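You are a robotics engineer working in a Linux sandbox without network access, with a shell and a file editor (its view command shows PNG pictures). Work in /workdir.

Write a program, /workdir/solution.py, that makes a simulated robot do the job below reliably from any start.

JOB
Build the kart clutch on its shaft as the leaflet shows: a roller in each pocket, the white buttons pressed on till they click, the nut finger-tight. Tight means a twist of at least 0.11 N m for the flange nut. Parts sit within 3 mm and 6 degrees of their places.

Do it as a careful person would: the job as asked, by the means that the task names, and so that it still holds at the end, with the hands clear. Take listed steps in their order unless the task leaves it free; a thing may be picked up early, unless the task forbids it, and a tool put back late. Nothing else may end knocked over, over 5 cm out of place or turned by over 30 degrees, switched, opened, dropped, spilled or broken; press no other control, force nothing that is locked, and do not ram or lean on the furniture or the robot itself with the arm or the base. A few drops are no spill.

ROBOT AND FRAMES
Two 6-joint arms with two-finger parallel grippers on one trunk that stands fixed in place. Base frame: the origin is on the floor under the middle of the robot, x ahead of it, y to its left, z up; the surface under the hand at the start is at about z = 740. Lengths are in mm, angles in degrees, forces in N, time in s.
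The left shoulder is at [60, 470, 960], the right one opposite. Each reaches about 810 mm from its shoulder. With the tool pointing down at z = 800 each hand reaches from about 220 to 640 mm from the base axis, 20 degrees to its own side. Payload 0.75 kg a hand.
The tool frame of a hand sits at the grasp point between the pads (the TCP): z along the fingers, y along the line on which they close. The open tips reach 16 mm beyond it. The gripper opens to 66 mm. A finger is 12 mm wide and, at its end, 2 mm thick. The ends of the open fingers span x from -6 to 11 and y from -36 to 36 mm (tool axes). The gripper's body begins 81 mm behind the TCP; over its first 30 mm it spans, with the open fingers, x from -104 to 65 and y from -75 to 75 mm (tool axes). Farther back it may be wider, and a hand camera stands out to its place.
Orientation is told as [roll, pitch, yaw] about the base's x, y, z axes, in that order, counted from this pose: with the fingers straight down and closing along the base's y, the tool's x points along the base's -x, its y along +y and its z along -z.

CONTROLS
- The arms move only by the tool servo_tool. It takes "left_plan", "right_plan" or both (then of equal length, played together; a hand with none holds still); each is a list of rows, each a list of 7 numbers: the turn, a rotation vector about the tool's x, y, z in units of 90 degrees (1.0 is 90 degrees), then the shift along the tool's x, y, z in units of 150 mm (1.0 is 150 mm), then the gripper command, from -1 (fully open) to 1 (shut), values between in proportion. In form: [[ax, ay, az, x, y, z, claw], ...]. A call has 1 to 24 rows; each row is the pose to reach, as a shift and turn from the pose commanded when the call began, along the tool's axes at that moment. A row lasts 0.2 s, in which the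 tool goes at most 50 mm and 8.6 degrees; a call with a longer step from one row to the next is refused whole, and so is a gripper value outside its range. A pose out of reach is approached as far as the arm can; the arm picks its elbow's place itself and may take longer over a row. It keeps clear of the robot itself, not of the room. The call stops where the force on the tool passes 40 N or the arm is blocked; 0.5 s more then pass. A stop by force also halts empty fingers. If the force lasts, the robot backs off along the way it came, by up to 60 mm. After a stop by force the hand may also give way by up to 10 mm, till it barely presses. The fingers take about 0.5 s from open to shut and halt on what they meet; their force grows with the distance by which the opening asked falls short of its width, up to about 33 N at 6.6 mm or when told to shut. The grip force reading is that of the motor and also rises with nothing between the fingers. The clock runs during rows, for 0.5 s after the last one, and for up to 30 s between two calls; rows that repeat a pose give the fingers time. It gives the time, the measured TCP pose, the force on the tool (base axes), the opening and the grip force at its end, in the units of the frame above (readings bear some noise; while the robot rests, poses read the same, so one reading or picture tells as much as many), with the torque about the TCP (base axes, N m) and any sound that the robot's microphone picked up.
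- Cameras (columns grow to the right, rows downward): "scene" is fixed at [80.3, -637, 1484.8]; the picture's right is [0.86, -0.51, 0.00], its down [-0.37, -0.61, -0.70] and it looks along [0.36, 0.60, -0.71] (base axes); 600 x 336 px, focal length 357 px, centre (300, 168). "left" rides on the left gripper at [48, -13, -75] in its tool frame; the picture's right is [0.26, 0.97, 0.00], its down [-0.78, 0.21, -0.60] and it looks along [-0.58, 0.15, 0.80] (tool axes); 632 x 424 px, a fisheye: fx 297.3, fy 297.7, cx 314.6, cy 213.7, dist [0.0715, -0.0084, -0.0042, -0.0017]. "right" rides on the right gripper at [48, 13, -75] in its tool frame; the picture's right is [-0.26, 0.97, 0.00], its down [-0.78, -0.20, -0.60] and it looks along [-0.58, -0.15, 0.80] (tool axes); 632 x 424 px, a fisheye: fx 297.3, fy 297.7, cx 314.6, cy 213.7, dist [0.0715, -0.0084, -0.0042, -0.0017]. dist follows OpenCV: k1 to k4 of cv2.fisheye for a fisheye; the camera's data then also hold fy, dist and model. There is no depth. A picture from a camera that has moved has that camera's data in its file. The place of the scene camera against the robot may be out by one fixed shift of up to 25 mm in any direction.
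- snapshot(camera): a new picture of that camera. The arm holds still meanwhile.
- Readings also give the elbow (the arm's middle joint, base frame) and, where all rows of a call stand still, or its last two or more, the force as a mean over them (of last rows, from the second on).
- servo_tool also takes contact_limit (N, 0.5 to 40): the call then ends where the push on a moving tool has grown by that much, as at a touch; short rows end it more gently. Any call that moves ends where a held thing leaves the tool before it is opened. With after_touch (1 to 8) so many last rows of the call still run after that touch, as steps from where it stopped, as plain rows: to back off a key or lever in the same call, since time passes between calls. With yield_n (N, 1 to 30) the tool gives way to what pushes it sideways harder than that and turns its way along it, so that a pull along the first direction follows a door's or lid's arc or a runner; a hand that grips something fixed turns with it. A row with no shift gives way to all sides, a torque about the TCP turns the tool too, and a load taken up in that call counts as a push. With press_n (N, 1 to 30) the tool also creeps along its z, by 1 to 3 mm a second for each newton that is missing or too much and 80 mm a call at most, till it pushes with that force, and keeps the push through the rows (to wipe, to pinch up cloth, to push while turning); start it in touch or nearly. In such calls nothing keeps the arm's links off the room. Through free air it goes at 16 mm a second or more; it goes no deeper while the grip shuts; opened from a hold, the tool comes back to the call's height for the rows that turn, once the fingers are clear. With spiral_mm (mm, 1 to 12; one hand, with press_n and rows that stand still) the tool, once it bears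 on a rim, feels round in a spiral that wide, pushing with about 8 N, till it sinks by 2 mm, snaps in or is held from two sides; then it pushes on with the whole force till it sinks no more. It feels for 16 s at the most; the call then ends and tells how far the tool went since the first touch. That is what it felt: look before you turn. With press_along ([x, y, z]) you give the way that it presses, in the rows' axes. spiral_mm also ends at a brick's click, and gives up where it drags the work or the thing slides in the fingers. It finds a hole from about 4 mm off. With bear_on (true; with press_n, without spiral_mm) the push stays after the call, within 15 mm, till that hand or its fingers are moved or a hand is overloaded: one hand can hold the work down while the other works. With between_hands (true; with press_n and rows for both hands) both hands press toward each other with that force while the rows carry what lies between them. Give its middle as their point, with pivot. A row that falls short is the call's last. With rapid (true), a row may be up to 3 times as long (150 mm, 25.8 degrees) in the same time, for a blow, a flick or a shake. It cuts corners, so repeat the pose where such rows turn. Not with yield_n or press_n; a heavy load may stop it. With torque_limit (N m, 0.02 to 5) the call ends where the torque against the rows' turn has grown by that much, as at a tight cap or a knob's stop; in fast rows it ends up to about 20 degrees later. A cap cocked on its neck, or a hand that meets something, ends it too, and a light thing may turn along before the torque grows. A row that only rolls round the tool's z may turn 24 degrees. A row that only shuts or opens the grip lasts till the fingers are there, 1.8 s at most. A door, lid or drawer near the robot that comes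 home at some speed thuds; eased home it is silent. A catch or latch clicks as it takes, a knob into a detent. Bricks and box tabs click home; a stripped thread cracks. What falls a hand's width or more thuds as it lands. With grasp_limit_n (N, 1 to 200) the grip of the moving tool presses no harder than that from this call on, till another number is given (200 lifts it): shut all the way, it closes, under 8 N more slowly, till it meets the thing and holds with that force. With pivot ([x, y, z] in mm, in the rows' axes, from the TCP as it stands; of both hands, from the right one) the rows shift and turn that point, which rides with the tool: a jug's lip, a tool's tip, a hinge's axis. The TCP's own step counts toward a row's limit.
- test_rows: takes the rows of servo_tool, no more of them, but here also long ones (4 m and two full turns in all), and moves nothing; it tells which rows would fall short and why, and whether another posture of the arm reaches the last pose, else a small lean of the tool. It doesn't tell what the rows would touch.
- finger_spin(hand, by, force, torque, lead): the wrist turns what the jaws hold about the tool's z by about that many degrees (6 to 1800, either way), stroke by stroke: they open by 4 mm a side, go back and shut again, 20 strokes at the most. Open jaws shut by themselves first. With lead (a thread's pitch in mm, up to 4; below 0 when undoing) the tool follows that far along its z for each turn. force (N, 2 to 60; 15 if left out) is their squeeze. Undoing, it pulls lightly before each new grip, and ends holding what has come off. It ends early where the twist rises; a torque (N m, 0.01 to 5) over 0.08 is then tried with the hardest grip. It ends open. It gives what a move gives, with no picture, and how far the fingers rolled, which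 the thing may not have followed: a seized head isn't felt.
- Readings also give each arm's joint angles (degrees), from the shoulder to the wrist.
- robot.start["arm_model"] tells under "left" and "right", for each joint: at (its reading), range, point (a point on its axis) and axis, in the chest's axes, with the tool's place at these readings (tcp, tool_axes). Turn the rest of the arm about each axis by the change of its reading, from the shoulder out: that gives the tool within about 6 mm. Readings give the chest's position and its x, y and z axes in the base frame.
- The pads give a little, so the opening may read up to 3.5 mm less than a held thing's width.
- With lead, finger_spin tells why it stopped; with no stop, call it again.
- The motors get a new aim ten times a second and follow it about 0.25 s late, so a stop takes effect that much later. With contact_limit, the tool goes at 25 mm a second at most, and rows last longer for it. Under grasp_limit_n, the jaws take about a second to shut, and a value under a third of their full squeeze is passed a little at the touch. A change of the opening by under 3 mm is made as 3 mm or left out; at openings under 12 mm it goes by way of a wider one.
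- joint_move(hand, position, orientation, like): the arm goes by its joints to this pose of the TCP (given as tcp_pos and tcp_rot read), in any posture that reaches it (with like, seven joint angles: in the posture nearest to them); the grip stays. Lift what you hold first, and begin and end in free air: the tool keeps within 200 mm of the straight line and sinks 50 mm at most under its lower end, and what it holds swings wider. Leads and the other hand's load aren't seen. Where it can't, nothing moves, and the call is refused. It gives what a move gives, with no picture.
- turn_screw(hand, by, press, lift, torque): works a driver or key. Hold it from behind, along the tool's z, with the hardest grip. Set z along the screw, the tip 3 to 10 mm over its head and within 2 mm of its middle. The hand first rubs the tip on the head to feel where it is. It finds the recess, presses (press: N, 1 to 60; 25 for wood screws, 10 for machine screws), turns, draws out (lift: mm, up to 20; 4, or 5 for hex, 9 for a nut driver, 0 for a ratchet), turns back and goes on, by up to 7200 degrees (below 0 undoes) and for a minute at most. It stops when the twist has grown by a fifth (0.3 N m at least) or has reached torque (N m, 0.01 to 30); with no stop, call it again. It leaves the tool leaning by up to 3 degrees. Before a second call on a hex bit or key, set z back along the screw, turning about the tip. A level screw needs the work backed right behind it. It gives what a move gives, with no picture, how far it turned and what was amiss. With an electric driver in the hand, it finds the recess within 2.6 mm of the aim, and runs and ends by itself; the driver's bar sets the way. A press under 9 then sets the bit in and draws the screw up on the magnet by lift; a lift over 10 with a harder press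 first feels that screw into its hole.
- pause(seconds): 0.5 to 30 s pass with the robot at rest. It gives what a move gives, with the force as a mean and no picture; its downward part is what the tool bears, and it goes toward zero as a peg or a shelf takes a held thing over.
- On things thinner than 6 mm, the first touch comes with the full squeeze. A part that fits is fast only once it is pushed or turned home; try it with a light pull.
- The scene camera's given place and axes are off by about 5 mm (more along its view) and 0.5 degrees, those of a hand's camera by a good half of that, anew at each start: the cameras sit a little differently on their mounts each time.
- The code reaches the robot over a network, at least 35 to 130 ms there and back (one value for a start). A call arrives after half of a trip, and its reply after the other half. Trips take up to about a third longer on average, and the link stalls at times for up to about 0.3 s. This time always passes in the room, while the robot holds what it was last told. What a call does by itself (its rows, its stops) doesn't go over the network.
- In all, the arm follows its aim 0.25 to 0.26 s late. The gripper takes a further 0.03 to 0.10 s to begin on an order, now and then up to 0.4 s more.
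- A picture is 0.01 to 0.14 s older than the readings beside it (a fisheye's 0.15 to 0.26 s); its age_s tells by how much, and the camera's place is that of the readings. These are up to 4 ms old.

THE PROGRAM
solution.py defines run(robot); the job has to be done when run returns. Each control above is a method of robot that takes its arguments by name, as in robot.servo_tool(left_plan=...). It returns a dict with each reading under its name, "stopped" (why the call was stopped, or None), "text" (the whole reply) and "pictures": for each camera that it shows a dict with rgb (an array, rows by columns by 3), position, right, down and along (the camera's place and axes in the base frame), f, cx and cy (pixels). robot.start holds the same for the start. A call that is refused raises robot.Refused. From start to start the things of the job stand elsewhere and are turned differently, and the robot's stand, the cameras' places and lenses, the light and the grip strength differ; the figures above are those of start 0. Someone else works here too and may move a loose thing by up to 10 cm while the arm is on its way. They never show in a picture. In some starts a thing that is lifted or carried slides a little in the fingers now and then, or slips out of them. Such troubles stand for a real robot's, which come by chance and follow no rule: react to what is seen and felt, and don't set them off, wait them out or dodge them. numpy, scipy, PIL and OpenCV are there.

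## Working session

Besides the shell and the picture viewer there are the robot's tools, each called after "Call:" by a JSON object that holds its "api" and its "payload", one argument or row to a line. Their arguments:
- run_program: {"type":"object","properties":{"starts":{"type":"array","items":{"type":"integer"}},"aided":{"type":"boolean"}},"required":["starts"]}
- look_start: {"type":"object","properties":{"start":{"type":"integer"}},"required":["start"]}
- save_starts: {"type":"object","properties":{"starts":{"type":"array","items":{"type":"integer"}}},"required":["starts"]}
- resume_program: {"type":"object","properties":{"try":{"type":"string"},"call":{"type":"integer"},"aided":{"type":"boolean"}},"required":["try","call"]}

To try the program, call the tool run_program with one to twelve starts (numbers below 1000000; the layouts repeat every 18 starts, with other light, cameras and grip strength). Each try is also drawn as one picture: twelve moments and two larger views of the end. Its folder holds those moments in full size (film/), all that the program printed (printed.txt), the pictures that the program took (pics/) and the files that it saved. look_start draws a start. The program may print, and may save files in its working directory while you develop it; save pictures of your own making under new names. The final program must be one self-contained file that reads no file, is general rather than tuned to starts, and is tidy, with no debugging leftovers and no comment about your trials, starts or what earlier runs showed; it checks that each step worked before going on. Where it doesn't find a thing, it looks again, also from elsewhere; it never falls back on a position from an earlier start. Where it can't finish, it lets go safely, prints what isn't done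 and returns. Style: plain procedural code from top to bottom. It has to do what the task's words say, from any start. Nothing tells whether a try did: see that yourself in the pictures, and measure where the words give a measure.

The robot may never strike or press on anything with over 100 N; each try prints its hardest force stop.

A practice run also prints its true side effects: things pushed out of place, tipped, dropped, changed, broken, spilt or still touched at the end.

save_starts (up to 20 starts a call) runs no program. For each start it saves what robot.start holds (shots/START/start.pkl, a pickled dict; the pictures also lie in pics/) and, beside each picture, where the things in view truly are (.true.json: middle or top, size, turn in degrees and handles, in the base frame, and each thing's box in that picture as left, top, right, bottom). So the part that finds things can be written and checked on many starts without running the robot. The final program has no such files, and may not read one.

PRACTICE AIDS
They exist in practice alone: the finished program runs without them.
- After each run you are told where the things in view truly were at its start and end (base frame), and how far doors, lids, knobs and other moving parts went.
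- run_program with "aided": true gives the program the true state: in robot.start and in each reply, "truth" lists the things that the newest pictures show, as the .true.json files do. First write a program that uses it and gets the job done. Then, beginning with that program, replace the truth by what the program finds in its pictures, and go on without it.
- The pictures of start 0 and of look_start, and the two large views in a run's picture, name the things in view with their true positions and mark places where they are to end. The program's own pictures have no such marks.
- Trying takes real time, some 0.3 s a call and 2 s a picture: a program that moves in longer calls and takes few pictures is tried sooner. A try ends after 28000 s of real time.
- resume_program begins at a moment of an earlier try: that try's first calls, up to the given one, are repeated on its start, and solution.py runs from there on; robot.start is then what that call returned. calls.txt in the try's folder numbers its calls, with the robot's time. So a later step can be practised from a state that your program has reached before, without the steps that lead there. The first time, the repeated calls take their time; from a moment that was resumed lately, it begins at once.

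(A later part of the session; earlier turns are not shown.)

Call:
{"api": "run_program", "payload": {
  "starts": [212,213,214,215,216,217,218,219,220,221,222,223]
}}

```text
start 212: the program ran to its end; ended at 1840 s after 774 calls; force stops 0; side effects: none; picture: runs/041_start212/film.png
truly, at the start (base frame, mm): shaft spacer middle [593.0, -293.0, 745.0], turned -159.0 degrees; fixed sheave middle [557.0, 107.0, 769.0], turned 31.0 degrees; idler bushing middle [340.0, -252.0, 747.0], turned 91.0 degrees; sliding sheave middle [315.0, 99.0, 756.0], turned 111.0 degrees; roller weight middle [450.0, -276.0, 757.0], turned 3.0 degrees; roller weight middle [452.0, -318.0, 757.0], turned 3.0 degrees; roller weight middle [455.0, -360.0, 757.0], turned 3.0 degrees; roller weight middle [500.0, -273.0, 757.0], turned 3.0 degrees; roller weight middle [502.0, -315.0, 757.0], turned 3.0 degrees; roller weight middle [505.0, -357.0, 757.0], turned 3.0 degrees; ramp plate middle [473.0, -557.0, 748.0], turned -127.0 degrees; thick washer middle [587.0, -378.0, 742.0], turned -124.0 degrees; slide button middle [378.0, -389.0, 746.0], turned 76.0 degrees; slide button middle [646.0, -306.0, 746.0], turned -8.0 degrees; slide button middle [552.0, -219.0, 746.0], turned -81.0 degrees; flange nut middle [571.0, -435.0, 747.0], turned 3.0 degrees
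truly, at the end (base frame, mm): fixed sheave middle [494.0, -110.0, 809.0], turned 32.0 degrees; idler bushing middle [493.0, -110.0, 799.0], turned 123.0 degrees; sliding sheave middle [495.0, -110.0, 822.0], turned 148.0 degrees; roller weight middle [494.0, -145.0, 827.0], turned -92.0 degrees; roller weight middle [464.0, -126.0, 827.0], turned -152.0 degrees; roller weight middle [497.0, -76.0, 827.0], turned -92.0 degrees; roller weight middle [527.0, -94.0, 827.0], turned 28.0 degrees; roller weight middle [467.0, -93.0, 827.0], turned 148.0 degrees; ramp plate middle [496.0, -110.0, 846.0], turned -90.0 degrees; thick washer middle [496.0, -111.0, 856.0], turned -95.0 degrees; slide button middle [453.0, -109.0, 839.0], turned 177.0 degrees; slide button middle [515.0, -147.0, 839.0], turned -91.0 degrees; slide button middle [517.0, -74.0, 839.0], turned 170.0 degrees; flange nut middle [495.0, -110.0, 866.0], turned -15.0 degrees; roller rest middle [475.0, -317.0, 746.0], turned -87.0 degrees
setback: the fixed sheave is not where it was
setback: the button does not click
the clutch is built

start 213: the program ran to its end; ended at 2197 s after 914 calls; force stops 1, the hardest at 40 N; side effects: none; picture: runs/041_start213/film.png
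truly, at the start (base frame, mm): shaft spacer middle [414.0, 146.0, 745.0], turned 12.0 degrees; fixed sheave middle [546.0, 118.0, 769.0], turned 14.0 degrees; idler bushing middle [348.0, -61.0, 747.0], turned -106.0 degrees; sliding sheave middle [481.0, 389.0, 756.0], turned 144.0 degrees; roller weight middle [490.0, -143.0, 757.0], turned -12.0 degrees; roller weight middle [482.0, -184.0, 757.0], turned -12.0 degrees; roller weight middle [473.0, -225.0, 757.0], turned -12.0 degrees; roller weight middle [539.0, -153.0, 757.0], turned -12.0 degrees; roller weight middle [531.0, -194.0, 757.0], turned -12.0 degrees; roller weight middle [522.0, -235.0, 757.0], turned -12.0 degrees; ramp plate middle [576.0, -361.0, 748.0], turned -36.0 degrees; thick washer middle [605.0, -77.0, 742.0], turned -87.0 degrees; slide button middle [600.0, -216.0, 746.0], turned -67.0 degrees; slide button middle [267.0, -293.0, 746.0], turned -75.0 degrees; slide button middle [366.0, -130.0, 746.0], turned -32.0 degrees; flange nut middle [246.0, -130.0, 747.0], turned -24.0 degrees
truly, at the end (base frame, mm): fixed sheave middle [495.0, -10.0, 809.0], turned -43.0 degrees; sliding sheave middle [495.0, -10.0, 822.0], turned 149.0 degrees; roller weight middle [463.0, -27.0, 827.0], turned 28.0 degrees; roller weight middle [494.0, -43.0, 827.0], turned 89.0 degrees; ramp plate middle [495.0, -11.0, 846.0], turned -90.0 degrees; thick washer middle [495.0, -11.0, 856.0], turned 92.0 degrees; slide button middle [517.0, 26.0, 839.0], turned 159.0 degrees; slide button middle [515.0, -47.0, 839.0], turned -31.0 degrees; slide button middle [453.0, -9.0, 839.0], turned -136.0 degrees; flange nut middle [495.0, -10.0, 866.0], turned -151.0 degrees
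setback: the sliding sheave is not where it was
setback: the button does not click
setback: the ramp plate slipped out of the fingers
the clutch is built

start 214: the program ran to its end; ended at 1804 s after 791 calls; force stops 1, the hardest at 40 N; side effects: none; picture: runs/041_start214/film.png
truly, at the start (base frame, mm): shaft spacer middle [356.0, -51.0, 745.0], turned -166.0 degrees; fixed sheave middle [458.0, 38.0, 769.0], turned 158.0 degrees; idler bushing middle [553.0, -72.0, 747.0], turned -150.0 degrees; sliding sheave middle [591.0, 213.0, 756.0], turned -64.0 degrees; roller weight middle [253.0, -204.0, 757.0], turned 36.0 degrees; roller weight middle [278.0, -238.0, 757.0], turned 36.0 degrees; roller weight middle [303.0, -272.0, 757.0], turned 36.0 degrees; roller weight middle [294.0, -175.0, 757.0], turned 36.0 degrees; roller weight middle [318.0, -209.0, 757.0], turned 36.0 degrees; roller weight middle [343.0, -242.0, 757.0], turned 36.0 degrees; ramp plate middle [364.0, -490.0, 748.0], turned -103.0 degrees; slide button middle [553.0, -307.0, 746.0], turned 136.0 degrees; slide button middle [397.0, -603.0, 746.0], turned -6.0 degrees; slide button middle [449.0, -286.0, 746.0], turned -169.0 degrees; roller rest middle [299.0, -223.0, 746.0], turned -54.0 degrees
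truly, at the end (base frame, mm): fixed sheave middle [445.0, -160.0, 809.0], turned 178.0 degrees; sliding sheave middle [444.0, -160.0, 822.0], turned -92.0 degrees; roller weight middle [413.0, -176.0, 827.0], turned -152.0 degrees; roller weight middle [444.0, -194.0, 827.0], turned 88.0 degrees; ramp plate middle [444.0, -160.0, 846.0], turned -90.0 degrees; thick washer middle [445.0, -161.0, 856.0], turned 101.0 degrees; slide button middle [402.0, -159.0, 839.0], turned -161.0 degrees; slide button middle [467.0, -125.0, 839.0], turned 147.0 degrees; slide button middle [464.0, -197.0, 839.0], turned -58.0 degrees; flange nut middle [445.0, -160.0, 866.0], turned 89.0 degrees; roller rest middle [296.0, -226.0, 746.0], turned -54.0 degrees
setback: the sliding sheave is not where it was
setback: the button does not click
setback: the button does not click
the clutch is built

start 215: the program ran to its end; ended at 1933 s after 787 calls; force stops 0; side effects: none; picture: runs/041_start215/film.png
truly, at the start (base frame, mm): shaft spacer middle [478.0, 279.0, 745.0], turned 116.0 degrees; fixed sheave middle [491.0, 148.0, 769.0], turned -170.0 degrees; idler bushing middle [330.0, 210.0, 747.0], turned -162.0 degrees; sliding sheave middle [358.0, 357.0, 756.0], turned 135.0 degrees; roller weight middle [279.0, -79.0, 757.0], turned 24.0 degrees; roller weight middle [297.0, -117.0, 757.0], turned 24.0 degrees; roller weight middle [314.0, -155.0, 757.0], turned 24.0 degrees; roller weight middle [325.0, -58.0, 757.0], turned 24.0 degrees; roller weight middle [342.0, -96.0, 757.0], turned 24.0 degrees; roller weight middle [359.0, -135.0, 757.0], turned 24.0 degrees; ramp plate middle [492.0, -436.0, 748.0], turned -173.0 degrees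; thick washer middle [319.0, 66.0, 742.0], turned 38.0 degrees; slide button middle [548.0, 20.0, 746.0], turned -158.0 degrees; slide button middle [618.0, -167.0, 746.0], turned 129.0 degrees; slide button middle [315.0, -290.0, 746.0], turned 144.0 degrees; flange nut middle [290.0, -233.0, 747.0], turned 61.0 degrees
truly, at the end (base frame, mm): fixed sheave middle [445.0, -10.0, 809.0], turned -92.0 degrees; idler bushing middle [444.0, -11.0, 799.0], turned -108.0 degrees; sliding sheave middle [445.0, -11.0, 822.0], turned 151.0 degrees; roller weight middle [417.0, -28.0, 827.0], turned -148.0 degrees; roller weight middle [445.0, -43.0, 827.0], turned -89.0 degrees; roller weight middle [416.0, 5.0, 827.0], turned 152.0 degrees; roller weight middle [475.0, 9.0, 827.0], turned -148.0 degrees; roller weight middle [444.0, 25.0, 827.0], turned -88.0 degrees; ramp plate middle [445.0, -11.0, 846.0], turned -90.0 degrees; thick washer middle [446.0, -10.0, 856.0], turned 68.0 degrees; slide button middle [465.0, 26.0, 839.0], turned 138.0 degrees; slide button middle [467.0, -46.0, 839.0], turned 111.0 degrees; slide button middle [403.0, -12.0, 839.0], turned 121.0 degrees; flange nut middle [445.0, -10.0, 866.0], turned -29.0 degrees
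the clutch is built

start 216: the program ran to its end; ended at 1985 s after 797 calls; force stops 0; side effects: none; picture: runs/041_start216/film.png
truly, at the start (base frame, mm): shaft spacer middle [565.0, 206.0, 745.0], turned 155.0 degrees; fixed sheave middle [253.0, -58.0, 769.0], turned -47.0 degrees; idler bushing middle [452.0, 67.0, 747.0], turned -117.0 degrees; sliding sheave middle [469.0, 318.0, 756.0], turned -55.0 degrees; roller weight middle [433.0, -200.0, 757.0], turned -7.0 degrees; roller weight middle [427.0, -241.0, 757.0], turned -7.0 degrees; roller weight middle [422.0, -283.0, 757.0], turned -7.0 degrees; roller weight middle [482.0, -206.0, 757.0], turned -7.0 degrees; roller weight middle [477.0, -248.0, 757.0], turned -7.0 degrees; roller weight middle [472.0, -289.0, 757.0], turned -7.0 degrees; ramp plate middle [237.0, -206.0, 748.0], turned 169.0 degrees; thick washer middle [446.0, -411.0, 742.0], turned 103.0 degrees; slide button middle [593.0, -258.0, 746.0], turned 70.0 degrees; slide button middle [585.0, -22.0, 746.0], turned 57.0 degrees; slide button middle [316.0, -399.0, 746.0], turned -26.0 degrees; flange nut middle [590.0, -80.0, 747.0], turned -24.0 degrees
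truly, at the end (base frame, mm): fixed sheave middle [445.0, -60.0, 809.0], turned -42.0 degrees; sliding sheave middle [445.0, -60.0, 822.0], turned 29.0 degrees; roller weight middle [415.0, -41.0, 827.0], turned 149.0 degrees; roller weight middle [444.0, -92.0, 827.0], turned -91.0 degrees; roller weight middle [416.0, -76.0, 827.0], turned -151.0 degrees; ramp plate middle [445.0, -60.0, 846.0], turned 30.0 degrees; thick washer middle [445.0, -60.0, 856.0], turned 13.0 degrees; slide button middle [403.0, -59.0, 839.0], turned -137.0 degrees; slide button middle [466.0, -24.0, 839.0], turned 128.0 degrees; slide button middle [465.0, -97.0, 839.0], turned -142.0 degrees; flange nut middle [445.0, -60.0, 866.0], turned -43.0 degrees; roller rest middle [452.0, -245.0, 746.0], turned -97.0 degrees
setback: the idler is not where it was
the clutch is built

start 217: the program ran to its end; ended at 1989 s after 816 calls; force stops 0; side effects: none; picture: runs/041_start217/film.png
truly, at the start (base frame, mm): shaft spacer middle [388.0, -214.0, 745.0], turned -140.0 degrees; fixed sheave middle [549.0, 59.0, 769.0], turned -42.0 degrees; idler bushing middle [396.0, -281.0, 747.0], turned 99.0 degrees; sliding sheave middle [445.0, 302.0, 756.0], turned 118.0 degrees; roller weight middle [511.0, -280.0, 757.0], turned -7.0 degrees; roller weight middle [506.0, -321.0, 757.0], turned -7.0 degrees; roller weight middle [501.0, -363.0, 757.0], turned -7.0 degrees; roller weight middle [561.0, -286.0, 757.0], turned -7.0 degrees; roller weight middle [556.0, -328.0, 757.0], turned -7.0 degrees; roller weight middle [550.0, -369.0, 757.0], turned -7.0 degrees; ramp plate middle [271.0, -251.0, 748.0], turned 54.0 degrees; thick washer middle [659.0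, -99.0, 742.0], turned -62.0 degrees; slide button middle [489.0, -473.0, 746.0], turned 117.0 degrees; slide button middle [594.0, -131.0, 746.0], turned -76.0 degrees; slide button middle [565.0, -439.0, 746.0], turned 150.0 degrees; flange nut middle [654.0, -365.0, 747.0], turned -55.0 degrees
truly, at the end (base frame, mm): fixed sheave middle [495.0, -159.0, 809.0], turned -45.0 degrees; sliding sheave middle [495.0, -160.0, 822.0], turned 149.0 degrees; roller weight middle [494.0, -195.0, 827.0], turned -92.0 degrees; roller weight middle [466.0, -175.0, 827.0], turned -151.0 degrees; ramp plate middle [495.0, -161.0, 846.0], turned 29.0 degrees; thick washer middle [495.0, -159.0, 856.0], turned -32.0 degrees; slide button middle [516.0, -124.0, 839.0], turned 173.0 degrees; slide button middle [453.0, -159.0, 839.0], turned -164.0 degrees; slide button middle [515.0, -197.0, 839.0], turned -82.0 degrees; flange nut middle [495.0, -160.0, 866.0], turned 92.0 degrees; roller rest middle [529.0, -325.0, 746.0], turned -97.0 degrees
setback: the button does not click
the clutch is built

start 218: the program ran to its end; ended at 1940 s after 812 calls; force stops 0; side effects: none; picture: runs/041_start218/film.png
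truly, at the start (base frame, mm): shaft spacer middle [556.0, -149.0, 745.0], turned 25.0 degrees; fixed sheave middle [426.0, 90.0, 769.0], turned 82.0 degrees; idler bushing middle [490.0, -14.0, 747.0], turned 47.0 degrees; sliding sheave middle [435.0, 267.0, 756.0], turned 165.0 degrees; roller weight middle [405.0, -250.0, 757.0], turned 7.0 degrees; roller weight middle [410.0, -292.0, 757.0], turned 7.0 degrees; roller weight middle [415.0, -334.0, 757.0], turned 7.0 degrees; roller weight middle [455.0, -245.0, 757.0], turned 7.0 degrees; roller weight middle [460.0, -286.0, 757.0], turned 7.0 degrees; roller weight middle [464.0, -328.0, 757.0], turned 7.0 degrees; ramp plate middle [299.0, -425.0, 748.0], turned -169.0 degrees; thick washer middle [587.0, -89.0, 742.0], turned 28.0 degrees; slide button middle [539.0, -230.0, 746.0], turned 59.0 degrees; slide button middle [521.0, -89.0, 746.0], turned -18.0 degrees; slide button middle [360.0, -73.0, 746.0], turned 83.0 degrees; flange nut middle [269.0, -214.0, 747.0], turned -142.0 degrees
truly, at the end (base frame, mm): fixed sheave middle [445.0, -110.0, 809.0], turned 96.0 degrees; sliding sheave middle [445.0, -110.0, 822.0], turned 32.0 degrees; roller weight middle [417.0, -128.0, 827.0], turned -148.0 degrees; roller weight middle [444.0, -75.0, 827.0], turned -88.0 degrees; roller weight middle [473.0, -92.0, 827.0], turned 32.0 degrees; roller weight middle [476.0, -126.0, 827.0], turned 152.0 degrees; roller weight middle [446.0, -143.0, 827.0], turned -88.0 degrees; ramp plate middle [444.0, -110.0, 846.0], turned -90.0 degrees; thick washer middle [444.0, -111.0, 856.0], turned 58.0 degrees; slide button middle [467.0, -146.0, 839.0], turned -134.0 degrees; slide button middle [465.0, -73.0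, 839.0], turned 81.0 degrees; slide button middle [403.0, -111.0, 839.0], turned 115.0 degrees; flange nut middle [445.0, -110.0, 866.0], turned 60.0 degrees; roller rest middle [433.0, -290.0, 746.0], turned -83.0 degrees
the clutch is built

start 219: the program ran to its end; ended at 1953 s after 809 calls; force stops 1, the hardest at 40 N; side effects: none; picture: runs/041_start219/film.png
truly, at the start (base frame, mm): shaft spacer middle [365.0, 81.0, 745.0], turned 37.0 degrees; fixed sheave middle [506.0, 87.0, 769.0], turned 11.0 degrees; idler bushing middle [278.0, 166.0, 747.0], turned 137.0 degrees; sliding sheave middle [644.0, 225.0, 756.0], turned 97.0 degrees; roller weight middle [372.0, -226.0, 757.0], turned -4.0 degrees; roller weight middle [369.0, -268.0, 757.0], turned -4.0 degrees; roller weight middle [365.0, -310.0, 757.0], turned -4.0 degrees; roller weight middle [422.0, -230.0, 757.0], turned -4.0 degrees; roller weight middle [418.0, -272.0, 757.0], turned -4.0 degrees; roller weight middle [415.0, -314.0, 757.0], turned -4.0 degrees; ramp plate middle [498.0, -446.0, 748.0], turned -84.0 degrees; thick washer middle [339.0, -143.0, 742.0], turned 9.0 degrees; slide button middle [626.0, -76.0, 746.0], turned -150.0 degrees; slide button middle [362.0, -374.0, 746.0], turned 146.0 degrees; slide button middle [406.0, -477.0, 746.0], turned 28.0 degrees; flange nut middle [475.0, -9.0, 747.0], turned 72.0 degrees
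truly, at the end (base frame, mm): fixed sheave middle [495.0, -110.0, 809.0], turned 42.0 degrees; idler bushing middle [496.0, -111.0, 799.0], turned 130.0 degrees; sliding sheave middle [495.0, -111.0, 822.0], turned 32.0 degrees; roller weight middle [496.0, -143.0, 827.0], turned -87.0 degrees; roller weight middle [464.0, -131.0, 827.0], turned 32.0 degrees; roller weight middle [522.0, -93.0, 827.0], turned -148.0 degrees; roller weight middle [524.0, -125.0, 827.0], turned 152.0 degrees; roller weight middle [493.0, -77.0, 827.0], turned 93.0 degrees; ramp plate middle [495.0, -110.0, 846.0], turned 150.0 degrees; thick washer middle [495.0, -111.0, 856.0], turned -80.0 degrees; slide button middle [517.0, -146.0, 839.0], turned -176.0 degrees; slide button middle [514.0, -74.0, 839.0], turned 110.0 degrees; slide button middle [453.0, -112.0, 839.0], turned 124.0 degrees; flange nut middle [495.0, -110.0, 866.0], turned 15.0 degrees; roller rest middle [392.0, -270.0, 746.0], turned -94.0 degrees
the clutch is built

start 220: the program ran to its end; ended at 2183 s after 881 calls; force stops 1, the hardest at 40 N; side effects: none; picture: runs/041_start220/film.png
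truly, at the start (base frame, mm): shaft spacer middle [439.0, 174.0, 745.0], turned 156.0 degrees; fixed sheave middle [253.0, -49.0, 769.0], turned 3.0 degrees; idler bushing middle [460.0, 104.0, 747.0], turned 147.0 degrees; sliding sheave middle [487.0, 340.0, 756.0], turned -64.0 degrees; roller weight middle [444.0, -197.0, 757.0], turned -27.0 degrees; roller weight middle [424.0, -234.0, 757.0], turned -27.0 degrees; roller weight middle [405.0, -272.0, 757.0], turned -27.0 degrees; roller weight middle [488.0, -220.0, 757.0], turned -27.0 degrees; roller weight middle [469.0, -257.0, 757.0], turned -27.0 degrees; roller weight middle [450.0, -295.0, 757.0], turned -27.0 degrees; ramp plate middle [453.0, -532.0, 748.0], turned -35.0 degrees; thick washer middle [255.0, -284.0, 742.0], turned -98.0 degrees; slide button middle [296.0, -156.0, 746.0], turned -17.0 degrees; slide button middle [383.0, -429.0, 746.0], turned 174.0 degrees; slide button middle [581.0, -296.0, 746.0], turned -174.0 degrees; flange nut middle [605.0, -65.0, 747.0], turned 165.0 degrees
truly, at the end (base frame, mm): fixed sheave middle [444.0, -60.0, 809.0], turned 23.0 degrees; sliding sheave middle [445.0, -61.0, 822.0], turned -88.0 degrees; roller weight middle [474.0, -75.0, 827.0], turned 152.0 degrees; roller weight middle [445.0, -93.0, 827.0], turned -88.0 degrees; roller weight middle [443.0, -28.0, 827.0], turned 93.0 degrees; roller weight middle [415.0, -79.0, 827.0], turned -147.0 degrees; roller weight middle [413.0, -44.0, 827.0], turned -27.0 degrees; ramp plate middle [445.0, -61.0, 846.0], turned 31.0 degrees; thick washer middle [446.0, -60.0, 856.0], turned 143.0 degrees; slide button middle [464.0, -23.0, 839.0], turned -128.0 degrees; slide button middle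 [403.0, -62.0, 839.0], turned 111.0 degrees; slide button middle [467.0, -96.0, 839.0], turned 61.0 degrees; flange nut middle [445.0, -60.0, 866.0], turned 13.0 degrees; roller rest middle [445.0, -246.0, 746.0], turned -118.0 degrees
setback: the spacer is not where it was
setback: the button does not click
setback: the nut slipped out of the fingers
the clutch is built

start 221: the program ran to its end; ended at 1598 s after 671 calls; force stops 0; side effects: none; picture: runs/041_start221/film.png
truly, at the start (base frame, mm): shaft spacer middle [449.0, -14.0, 745.0], turned -79.0 degrees; fixed sheave middle [312.0, 64.0, 769.0], turned 73.0 degrees; idler bushing middle [557.0, -46.0, 747.0], turned 119.0 degrees; sliding sheave middle [462.0, 234.0, 756.0], turned -86.0 degrees; roller weight middle [469.0, -338.0, 757.0], turned 24.0 degrees; roller weight middle [486.0, -376.0, 757.0], turned 24.0 degrees; roller weight middle [503.0, -414.0, 757.0], turned 24.0 degrees; roller weight middle [515.0, -317.0, 757.0], turned 24.0 degrees; roller weight middle [532.0, -356.0, 757.0], turned 24.0 degrees; roller weight middle [549.0, -394.0, 757.0], turned 24.0 degrees; ramp plate middle [426.0, -579.0, 748.0], turned 147.0 degrees; thick washer middle [308.0, -238.0, 742.0], turned -34.0 degrees; slide button middle [394.0, -342.0, 746.0], turned -58.0 degrees; slide button middle [544.0, -569.0, 746.0], turned -101.0 degrees; slide button middle [612.0, -294.0, 746.0], turned 42.0 degrees; flange nut middle [574.0, -168.0, 747.0], turned -154.0 degrees
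truly, at the end (base frame, mm): fixed sheave middle [445.0, -160.0, 809.0], turned 75.0 degrees; sliding sheave middle [445.0, -160.0, 822.0], turned -91.0 degrees; roller weight middle [444.0, -193.0, 827.0], turned -92.0 degrees; ramp plate middle [445.0, -160.0, 846.0], turned 150.0 degrees; thick washer middle [446.0, -160.0, 856.0], turned -3.0 degrees; slide button middle [403.0, -159.0, 839.0], turned -153.0 degrees; slide button middle [467.0, -124.0, 839.0], turned -43.0 degrees; slide button middle [465.0, -197.0, 839.0], turned -63.0 degrees; flange nut middle [445.0, -160.0, 866.0], turned -176.0 degrees; roller rest middle [506.0, -367.0, 746.0], turned -66.0 degrees
the clutch is built

start 222: the program ran to its end; ended at 1864 s after 767 calls; force stops 0; side effects: none; picture: runs/041_start222/film.png
truly, at the start (base frame, mm): shaft spacer middle [314.0, 99.0, 745.0], turned -13.0 degrees; fixed sheave middle [414.0, 236.0, 769.0], turned 19.0 degrees; idler bushing middle [520.0, 153.0, 747.0], turned 169.0 degrees; sliding sheave middle [533.0, 405.0, 756.0], turned -153.0 degrees; roller weight middle [325.0, -126.0, 757.0], turned 31.0 degrees; roller weight middle [347.0, -162.0, 757.0], turned 31.0 degrees; roller weight middle [369.0, -197.0, 757.0], turned 31.0 degrees; roller weight middle [368.0, -100.0, 757.0], turned 31.0 degrees; roller weight middle [390.0, -135.0, 757.0], turned 31.0 degrees; roller weight middle [412.0, -171.0, 757.0], turned 31.0 degrees; ramp plate middle [423.0, -388.0, 748.0], turned -80.0 degrees; thick washer middle [500.0, -128.0, 742.0], turned 134.0 degrees; slide button middle [389.0, -271.0, 746.0], turned -23.0 degrees; slide button middle [307.0, 2.0, 746.0], turned -129.0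 degrees; slide button middle [451.0, -285.0, 746.0], turned -114.0 degrees; flange nut middle [478.0, -71.0, 747.0], turned -157.0 degrees
truly, at the end (base frame, mm): fixed sheave middle [445.0, 40.0, 809.0], turned 75.0 degrees; sliding sheave middle [445.0, 40.0, 822.0], turned -93.0 degrees; roller weight middle [415.0, 25.0, 827.0], turned -153.0 degrees; roller weight middle [443.0, 5.0, 827.0], turned -93.0 degrees; ramp plate middle [445.0, 40.0, 846.0], turned -91.0 degrees; thick washer middle [446.0, 41.0, 856.0], turned -152.0 degrees; slide button middle [403.0, 42.0, 839.0], turned -158.0 degrees; slide button middle [467.0, 76.0, 839.0], turned 79.0 degrees; slide button middle [464.0, 3.0, 839.0], turned -176.0 degrees; flange nut middle [445.0, 40.0, 866.0], turned -134.0 degrees
the clutch is built

start 223: the program ran to its end; ended at 1997 s after 804 calls; force stops 0; side effects: none; picture: runs/041_start223/film.png
truly, at the start (base frame, mm): shaft spacer middle [379.0, 76.0, 745.0], turned -172.0 degrees; fixed sheave middle [369.0, 206.0, 769.0], turned 88.0 degrees; idler bushing middle [581.0, -18.0, 747.0], turned 144.0 degrees; sliding sheave middle [573.0, 359.0, 756.0], turned 68.0 degrees; roller weight middle [484.0, -205.0, 757.0], turned -11.0 degrees; roller weight middle [476.0, -246.0, 757.0], turned -11.0 degrees; roller weight middle [468.0, -287.0, 757.0], turned -11.0 degrees; roller weight middle [533.0, -214.0, 757.0], turned -11.0 degrees; roller weight middle [525.0, -255.0, 757.0], turned -11.0 degrees; roller weight middle [517.0, -297.0, 757.0], turned -11.0 degrees; ramp plate middle [474.0, -425.0, 748.0], turned -13.0 degrees; thick washer middle [250.0, -370.0, 742.0], turned 39.0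 degrees; slide button middle [369.0, -111.0, 746.0], turned 160.0 degrees; slide button middle [187.0, -178.0, 746.0], turned 101.0 degrees; slide button middle [395.0, -311.0, 746.0], turned -97.0 degrees; flange nut middle [303.0, -15.0, 747.0], turned -103.0 degrees
truly, at the end (base frame, mm): fixed sheave middle [445.0, -60.0, 809.0], turned 151.0 degrees; sliding sheave middle [445.0, -61.0, 822.0], turned 151.0 degrees; roller weight middle [446.0, -95.0, 827.0], turned -91.0 degrees; roller weight middle [418.0, -78.0, 827.0], turned -149.0 degrees; roller weight middle [476.0, -44.0, 827.0], turned 30.0 degrees; roller weight middle [476.0, -79.0, 827.0], turned 150.0 degrees; roller weight middle [446.0, -25.0, 827.0], turned -91.0 degrees; roller weight middle [417.0, -44.0, 827.0], turned 150.0 degrees; ramp plate middle [445.0, -61.0, 846.0], turned 29.0 degrees; thick washer middle [445.0, -59.0, 856.0], turned -80.0 degrees; slide button middle [467.0, -97.0, 839.0], turned -148.0 degrees; slide button middle [403.0, -61.0, 839.0], turned -142.0 degrees; slide button middle [466.0, -24.0, 839.0], turned -46.0 degrees; flange nut middle [445.0, -60.0, 866.0], turned -59.0 degrees; roller rest middle [498.0, -251.0, 746.0], turned -101.0 degrees
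setback: the idler is not where it was
setback: the fingers met something over the button
setback: the fingers met something over the button
the clutch is built
```

```bash
cd /workdir; cmp solution.py final_041.py && echo same; wc -l solution.py; ls -d runs/041*; ls runs | tail -15
```

```text
same
2135 solution.py
runs/041_start212
runs/041_start213
runs/041_start214
runs/041_start215
runs/041_start216
runs/041_start217
runs/041_start218
runs/041_start219
runs/041_start220
runs/041_start221
runs/041_start222
runs/041_start223
038_start233
039_start233
040_start233
041_start212
041_start213
041_start214
041_start215
041_start216
041_start217
041_start218
041_start219
041_start220
041_start221
041_start222
041_start223
```

```bash
cd /workdir; cmp solution.py final_041.py && echo same; ls runs/041_start213; cat runs/041_start213/printed.txt | tail -40
```

```text
same
calls.txt
film
film.png
pics
printed.txt
solution.py
setback: the sliding sheave is not where it was
setback: the button does not click
setback: the ramp plate slipped out of the fingers
the clutch is built
```

View /workdir/runs/041_start213/film.png

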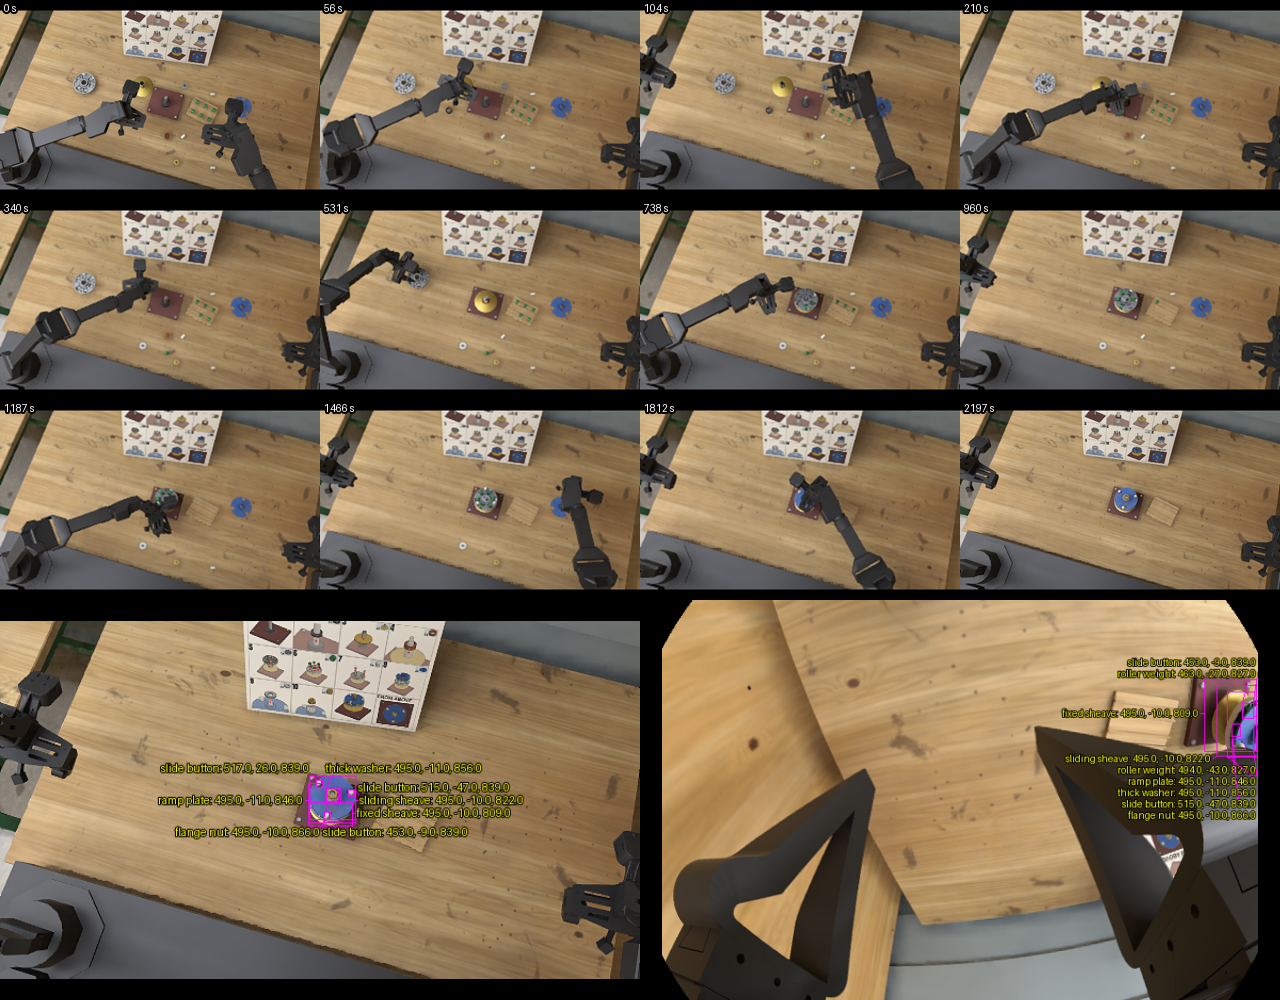

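Call:
{"api": "run_program", "payload": {
  "starts": [224,225,226,425,228,229],
  "aided": false
}}

```text
start 224: the program ran to its end; ended at 2126 s after 878 calls; force stops 0; side effects: none; picture: runs/042_start224/film.png
truly, at the start (base frame, mm): shaft spacer middle [562.0, 82.0, 745.0], turned -149.0 degrees; fixed sheave middle [694.0, 325.0, 769.0], turned -28.0 degrees; idler bushing middle [624.0, -152.0, 747.0], turned -122.0 degrees; sliding sheave middle [279.0, 292.0, 756.0], turned -178.0 degrees; roller weight middle [484.0, -179.0, 757.0], turned -3.0 degrees; roller weight middle [482.0, -221.0, 757.0], turned -3.0 degrees; roller weight middle [480.0, -263.0, 757.0], turned -3.0 degrees; roller weight middle [534.0, -182.0, 757.0], turned -3.0 degrees; roller weight middle [532.0, -224.0, 757.0], turned -3.0 degrees; roller weight middle [530.0, -266.0, 757.0], turned -3.0 degrees; ramp plate middle [563.0, -433.0, 748.0], turned -155.0 degrees; thick washer middle [360.0, -334.0, 742.0], turned 41.0 degrees; slide button middle [388.0, -220.0, 746.0], turned -128.0 degrees; slide button middle [408.0, -286.0, 746.0], turned 155.0 degrees; slide button middle [689.0, -253.0, 746.0], turned 68.0 degrees; flange nut middle [395.0, -82.0, 747.0], turned -104.0 degrees
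truly, at the end (base frame, mm): fixed sheave middle [495.0, -60.0, 809.0], turned -93.0 degrees; sliding sheave middle [494.0, -60.0, 822.0], turned -88.0 degrees; roller weight middle [495.0, -93.0, 827.0], turned 92.0 degrees; roller weight middle [523.0, -75.0, 827.0], turned -28.0 degrees; roller weight middle [463.0, -43.0, 827.0], turned 152.0 degrees; roller weight middle [465.0, -78.0, 827.0], turned -148.0 degrees; ramp plate middle [494.0, -60.0, 846.0], turned -90.0 degrees; thick washer middle [496.0, -60.0, 856.0], turned 164.0 degrees; slide button middle [517.0, -96.0, 839.0], turned -74.0 degrees; slide button middle [452.0, -61.0, 839.0], turned 62.0 degrees; flange nut middle [495.0, -60.0, 866.0], turned -102.0 degrees; roller rest middle [505.0, -223.0, 746.0], turned -93.0 degrees
setback: the button does not click
setback: the grip on the ramp plate missed
setback: the ramp plate is not where it was
the clutch is built

start 225: the program ran to its end; ended at 2092 s after 837 calls; force stops 0; side effects: none; picture: runs/042_start225/film.png
truly, at the start (base frame, mm): shaft spacer middle [358.0, -119.0, 745.0], turned 158.0 degrees; fixed sheave middle [559.0, 152.0, 769.0], turned -106.0 degrees; idler bushing middle [623.0, -194.0, 747.0], turned 179.0 degrees; sliding sheave middle [362.0, 349.0, 756.0], turned 77.0 degrees; roller weight middle [470.0, -246.0, 757.0], turned -12.0 degrees; roller weight middle [461.0, -287.0, 757.0], turned -12.0 degrees; roller weight middle [452.0, -328.0, 757.0], turned -12.0 degrees; roller weight middle [519.0, -256.0, 757.0], turned -12.0 degrees; roller weight middle [510.0, -297.0, 757.0], turned -12.0 degrees; roller weight middle [501.0, -338.0, 757.0], turned -12.0 degrees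; ramp plate middle [639.0, -382.0, 748.0], turned 129.0 degrees; thick washer middle [464.0, 53.0, 742.0], turned -8.0 degrees; slide button middle [614.0, -113.0, 746.0], turned -62.0 degrees; slide button middle [601.0, -64.0, 746.0], turned -29.0 degrees; slide button middle [325.0, -445.0, 746.0], turned 161.0 degrees; flange nut middle [463.0, -522.0, 747.0], turned -27.0 degrees
truly, at the end (base frame, mm): fixed sheave middle [495.0, -109.0, 809.0], turned -176.0 degrees; sliding sheave middle [495.0, -110.0, 822.0], turned 148.0 degrees; roller weight middle [496.0, -76.0, 827.0], turned -89.0 degrees; roller weight middle [523.0, -126.0, 827.0], turned -32.0 degrees; roller weight middle [527.0, -94.0, 827.0], turned -152.0 degrees; roller weight middle [467.0, -92.0, 827.0], turned 148.0 degrees; roller weight middle [494.0, -145.0, 827.0], turned -90.0 degrees; roller weight middle [464.0, -125.0, 827.0], turned -155.0 degrees; ramp plate middle [495.0, -109.0, 846.0], turned 149.0 degrees; thick washer middle [495.0, -109.0, 856.0], turned 35.0 degrees; slide button middle [453.0, -108.0, 839.0], turned 112.0 degrees; slide button middle [517.0, -74.0, 839.0], turned -43.0 degrees; slide button middle [514.0, -147.0, 839.0], turned -151.0 degrees; flange nut middle [495.0, -110.0, 866.0], turned -22.0 degrees; roller rest middle [483.0, -292.0, 746.0], turned -102.0 degrees
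setback: the button is not where it was
the clutch is built

start 226: the program ran to its end; ended at 1562 s after 641 calls; force stops 0; side effects: none; picture: runs/042_start226/film.png
truly, at the start (base frame, mm): shaft spacer middle [268.0, -4.0, 745.0], turned 57.0 degrees; fixed sheave middle [492.0, 80.0, 769.0], turned 87.0 degrees; idler bushing middle [356.0, 221.0, 747.0], turned 153.0 degrees; sliding sheave middle [518.0, 285.0, 756.0], turned 107.0 degrees; roller weight middle [407.0, -218.0, 757.0], turned -34.0 degrees; roller weight middle [383.0, -253.0, 757.0], turned -34.0 degrees; roller weight middle [360.0, -287.0, 757.0], turned -34.0 degrees; roller weight middle [448.0, -246.0, 757.0], turned -34.0 degrees; roller weight middle [425.0, -281.0, 757.0], turned -34.0 degrees; roller weight middle [401.0, -316.0, 757.0], turned -34.0 degrees; ramp plate middle [509.0, -486.0, 748.0], turned -76.0 degrees; thick washer middle [606.0, -129.0, 742.0], turned 80.0 degrees; slide button middle [370.0, -88.0, 746.0], turned 164.0 degrees; slide button middle [567.0, -361.0, 746.0], turned 128.0 degrees; flange nut middle [594.0, -19.0, 747.0], turned 144.0 degrees; roller rest middle [404.0, -267.0, 746.0], turned -124.0 degrees
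truly, at the end (base frame, mm): fixed sheave middle [495.0, -110.0, 809.0], turned 109.0 degrees; sliding sheave middle [495.0, -110.0, 822.0], turned 148.0 degrees; roller weight middle [495.0, -78.0, 827.0], turned 88.0 degrees; roller weight middle [466.0, -126.0, 827.0], turned -152.0 degrees; roller weight middle [523.0, -95.0, 827.0], turned 28.0 degrees; roller weight middle [493.0, -146.0, 827.0], turned -92.0 degrees; roller weight middle [522.0, -128.0, 827.0], turned -32.0 degrees; roller weight middle [467.0, -93.0, 827.0], turned 148.0 degrees; ramp plate middle [494.0, -110.0, 846.0], turned -90.0 degrees; thick washer middle [494.0, -111.0, 856.0], turned 119.0 degrees; slide button middle [514.0, -147.0, 839.0], turned -88.0 degrees; slide button middle [517.0, -75.0, 839.0], turned 169.0 degrees; slide button middle [453.0, -109.0, 839.0], turned -166.0 degrees; flange nut middle [644.0, -20.0, 747.0], turned 149.0 degrees; roller rest middle [404.0, -267.0, 746.0], turned -124.0 degrees
setback: the nut is not where it was
setback: the nut is beyond reach
setback: the nut is beyond reach
the nut is beyond reach
not done: nut

start 425: the program ran to its end; ended at 2544 s after 1019 calls; force stops 0; side effects: none; picture: runs/042_start425/film.png
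truly, at the start (base frame, mm): shaft spacer middle [355.0, -49.0, 745.0], turned 38.0 degrees; fixed sheave middle [521.0, 141.0, 769.0], turned -2.0 degrees; idler bushing middle [629.0, 225.0, 747.0], turned 103.0 degrees; sliding sheave middle [603.0, 336.0, 756.0], turned -26.0 degrees; roller weight middle [602.0, -214.0, 757.0], turned -30.0 degrees; roller weight middle [581.0, -250.0, 757.0], turned -30.0 degrees; roller weight middle [560.0, -286.0, 757.0], turned -30.0 degrees; roller weight middle [645.0, -239.0, 757.0], turned -30.0 degrees; roller weight middle [624.0, -275.0, 757.0], turned -30.0 degrees; roller weight middle [603.0, -312.0, 757.0], turned -30.0 degrees; ramp plate middle [613.0, -464.0, 748.0], turned 17.0 degrees; thick washer middle [483.0, -334.0, 742.0], turned -84.0 degrees; slide button middle [330.0, -236.0, 746.0], turned -130.0 degrees; slide button middle [363.0, -126.0, 746.0], turned -142.0 degrees; slide button middle [621.0, -40.0, 746.0], turned 63.0 degrees; flange nut middle [423.0, 33.0, 747.0], turned 68.0 degrees
truly, at the end (base frame, mm): fixed sheave middle [545.0, -60.0, 809.0], turned 30.0 degrees; sliding sheave middle [545.0, -60.0, 822.0], turned 32.0 degrees; roller weight middle [545.0, -27.0, 827.0], turned -87.0 degrees; roller weight middle [517.0, -78.0, 827.0], turned -147.0 degrees; roller weight middle [516.0, -46.0, 827.0], turned 152.0 degrees; roller weight middle [575.0, -41.0, 827.0], turned -147.0 degrees; roller weight middle [547.0, -96.0, 827.0], turned -87.0 degrees; ramp plate middle [545.0, -60.0, 846.0], turned 31.0 degrees; thick washer middle [545.0, -60.0, 856.0], turned 21.0 degrees; slide button middle [503.0, -62.0, 839.0], turned 136.0 degrees; slide button middle [568.0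, -96.0, 839.0], turned -154.0 degrees; slide button middle [565.0, -23.0, 839.0], turned 160.0 degrees; flange nut middle [545.0, -60.0, 866.0], turned 78.0 degrees
setback: the right hand is held off its place
setback: the fingers met something over the button
setback: the roller has shifted too far in the fingers
setback: the roller has shifted too far in the fingers
the clutch is built

start 228: the program ran to its end; ended at 2139 s after 862 calls; force stops 0; side effects: none; picture: runs/042_start228/film.png
truly, at the start (base frame, mm): shaft spacer middle [276.0, -2.0, 745.0], turned -177.0 degrees; fixed sheave middle [573.0, 338.0, 769.0], turned -117.0 degrees; idler bushing middle [522.0, 205.0, 747.0], turned 26.0 degrees; sliding sheave middle [380.0, 208.0, 756.0], turned -52.0 degrees; roller weight middle [473.0, -68.0, 757.0], turned -29.0 degrees; roller weight middle [453.0, -105.0, 757.0], turned -29.0 degrees; roller weight middle [433.0, -141.0, 757.0], turned -29.0 degrees; roller weight middle [517.0, -92.0, 757.0], turned -29.0 degrees; roller weight middle [497.0, -129.0, 757.0], turned -29.0 degrees; roller weight middle [477.0, -165.0, 757.0], turned -29.0 degrees; ramp plate middle [648.0, -257.0, 748.0], turned 121.0 degrees; thick washer middle [497.0, -238.0, 742.0], turned -13.0 degrees; slide button middle [353.0, 85.0, 746.0], turned -98.0 degrees; slide button middle [603.0, 7.0, 746.0], turned 55.0 degrees; slide button middle [302.0, -75.0, 746.0], turned 81.0 degrees; flange nut middle [585.0, 165.0, 747.0], turned 128.0 degrees
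truly, at the end (base frame, mm): fixed sheave middle [496.0, 90.0, 809.0], turned -125.0 degrees; sliding sheave middle [495.0, 90.0, 822.0], turned 27.0 degrees; roller weight middle [464.0, 74.0, 827.0], turned 25.0 degrees; roller weight middle [493.0, 57.0, 827.0], turned 87.0 degrees; ramp plate middle [496.0, 90.0, 846.0], turned 148.0 degrees; thick washer middle [495.0, 90.0, 856.0], turned -92.0 degrees; slide button middle [453.0, 92.0, 839.0], turned -119.0 degrees; slide button middle [515.0, 53.0, 839.0], turned -113.0 degrees; slide button middle [518.0, 125.0, 839.0], turned -122.0 degrees; flange nut middle [495.0, 90.0, 866.0], turned 148.0 degrees
setback: the washer slipped out of the fingers
the clutch is built

start 229: the program ran to its end; ended at 1875 s after 756 calls; force stops 0; side effects: none; picture: runs/042_start229/film.png
truly, at the start (base frame, mm): shaft spacer middle [383.0, -50.0, 745.0], turned -70.0 degrees; fixed sheave middle [539.0, 327.0, 769.0], turned 23.0 degrees; idler bushing middle [366.0, 340.0, 747.0], turned -53.0 degrees; sliding sheave middle [412.0, 491.0, 756.0], turned 177.0 degrees; roller weight middle [474.0, -16.0, 757.0], turned -12.0 degrees; roller weight middle [465.0, -57.0, 757.0], turned -12.0 degrees; roller weight middle [456.0, -98.0, 757.0], turned -12.0 degrees; roller weight middle [522.0, -27.0, 757.0], turned -12.0 degrees; roller weight middle [513.0, -68.0, 757.0], turned -12.0 degrees; roller weight middle [504.0, -109.0, 757.0], turned -12.0 degrees; ramp plate middle [316.0, -269.0, 748.0], turned 56.0 degrees; thick washer middle [566.0, -183.0, 742.0], turned 30.0 degrees; slide button middle [413.0, -221.0, 746.0], turned -15.0 degrees; slide button middle [495.0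, -172.0, 746.0], turned -52.0 degrees; slide button middle [594.0, 201.0, 746.0], turned -11.0 degrees; flange nut middle [566.0, 89.0, 747.0], turned 130.0 degrees
truly, at the end (base frame, mm): fixed sheave middle [445.0, 140.0, 809.0], turned 16.0 degrees; sliding sheave middle [445.0, 140.0, 822.0], turned 148.0 degrees; ramp plate middle [446.0, 140.0, 846.0], turned 30.0 degrees; thick washer middle [445.0, 139.0, 856.0], turned 14.0 degrees; slide button middle [403.0, 141.0, 839.0], turned -93.0 degrees; slide button middle [465.0, 103.0, 839.0], turned -62.0 degrees; slide button middle [467.0, 176.0, 839.0], turned 68.0 degrees; flange nut middle [445.0, 140.0, 866.0], turned 136.0 degrees
setback: the sliding sheave slipped out of the fingers
the clutch is built
```

```bash
cd /workdir; ls src; cat final.sh; grep -n "reach" solution.py; tail -30 runs/042_start226/calls.txt | cut -c1-220
```

```text
00_head.py
10_geometry.py
20_camera.py
25_hand.py
30_calibration.py
40_edges.py
50_motion.py
55_survey.py
60_find.py
65_plan.py
70_handling.py
80_rings.py
85_pockets.py
90_run.py
#!/bin/sh
# tidy build: src without the dbg lines
cd /workdir; cat src/*.py | grep -v '^ *dbg(' > solution.py; python3 -m py_compile solution.py && python3 dev/lint.py
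618:        short = 'out of reach' in reply['text']
768:WORK = {'mistaken': [], 'rests': [], 'failed': [], 'beyond reach': 0, 'squarings': 0}
1513:def reach(robot, hand, thing, grip):
1960:    if reach(robot, hand, thing, plan['grip']):
1971:    """Turn the sheave if that brings a free seat into easy reach."""
2025:        WORK['beyond reach'] += 1
2026:        raise (LookupError if WORK['beyond reach'] > 2 else RuntimeError)('the %s is beyond reach' % thing['kind'])
2028:    if reach(robot, hand, thing, grip):
612 1502.9 s servo_tool
613 1505.3 s servo_tool
614 1506.3 s servo_tool
615 1508.7 s servo_tool
616 1512.0 s servo_tool
617 1513.0 s servo_tool
618 1513.1 s snapshot
619 1516.2 s servo_tool
620 1517.2 s servo_tool
621 1517.2 s snapshot
622 1520.3 s servo_tool
623 1521.3 s servo_tool
624 1521.4 s snapshot
625 1526.3 s servo_tool
626 1528.8 s servo_tool
627 1529.8 s servo_tool
628 1532.2 s servo_tool
629 1535.7 s servo_tool
630 1536.7 s servo_tool
631 1536.7 s snapshot
632 1539.8 s servo_tool
633 1540.8 s servo_tool
634 1540.9 s snapshot
635 1544.0 s servo_tool
636 1545.0 s servo_tool
637 1545.1 s snapshot
638 1551.8 s servo_tool
639 1554.2 s servo_tool
640 1556.7 s servo_tool
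641 1562.1 s servo_tool
```

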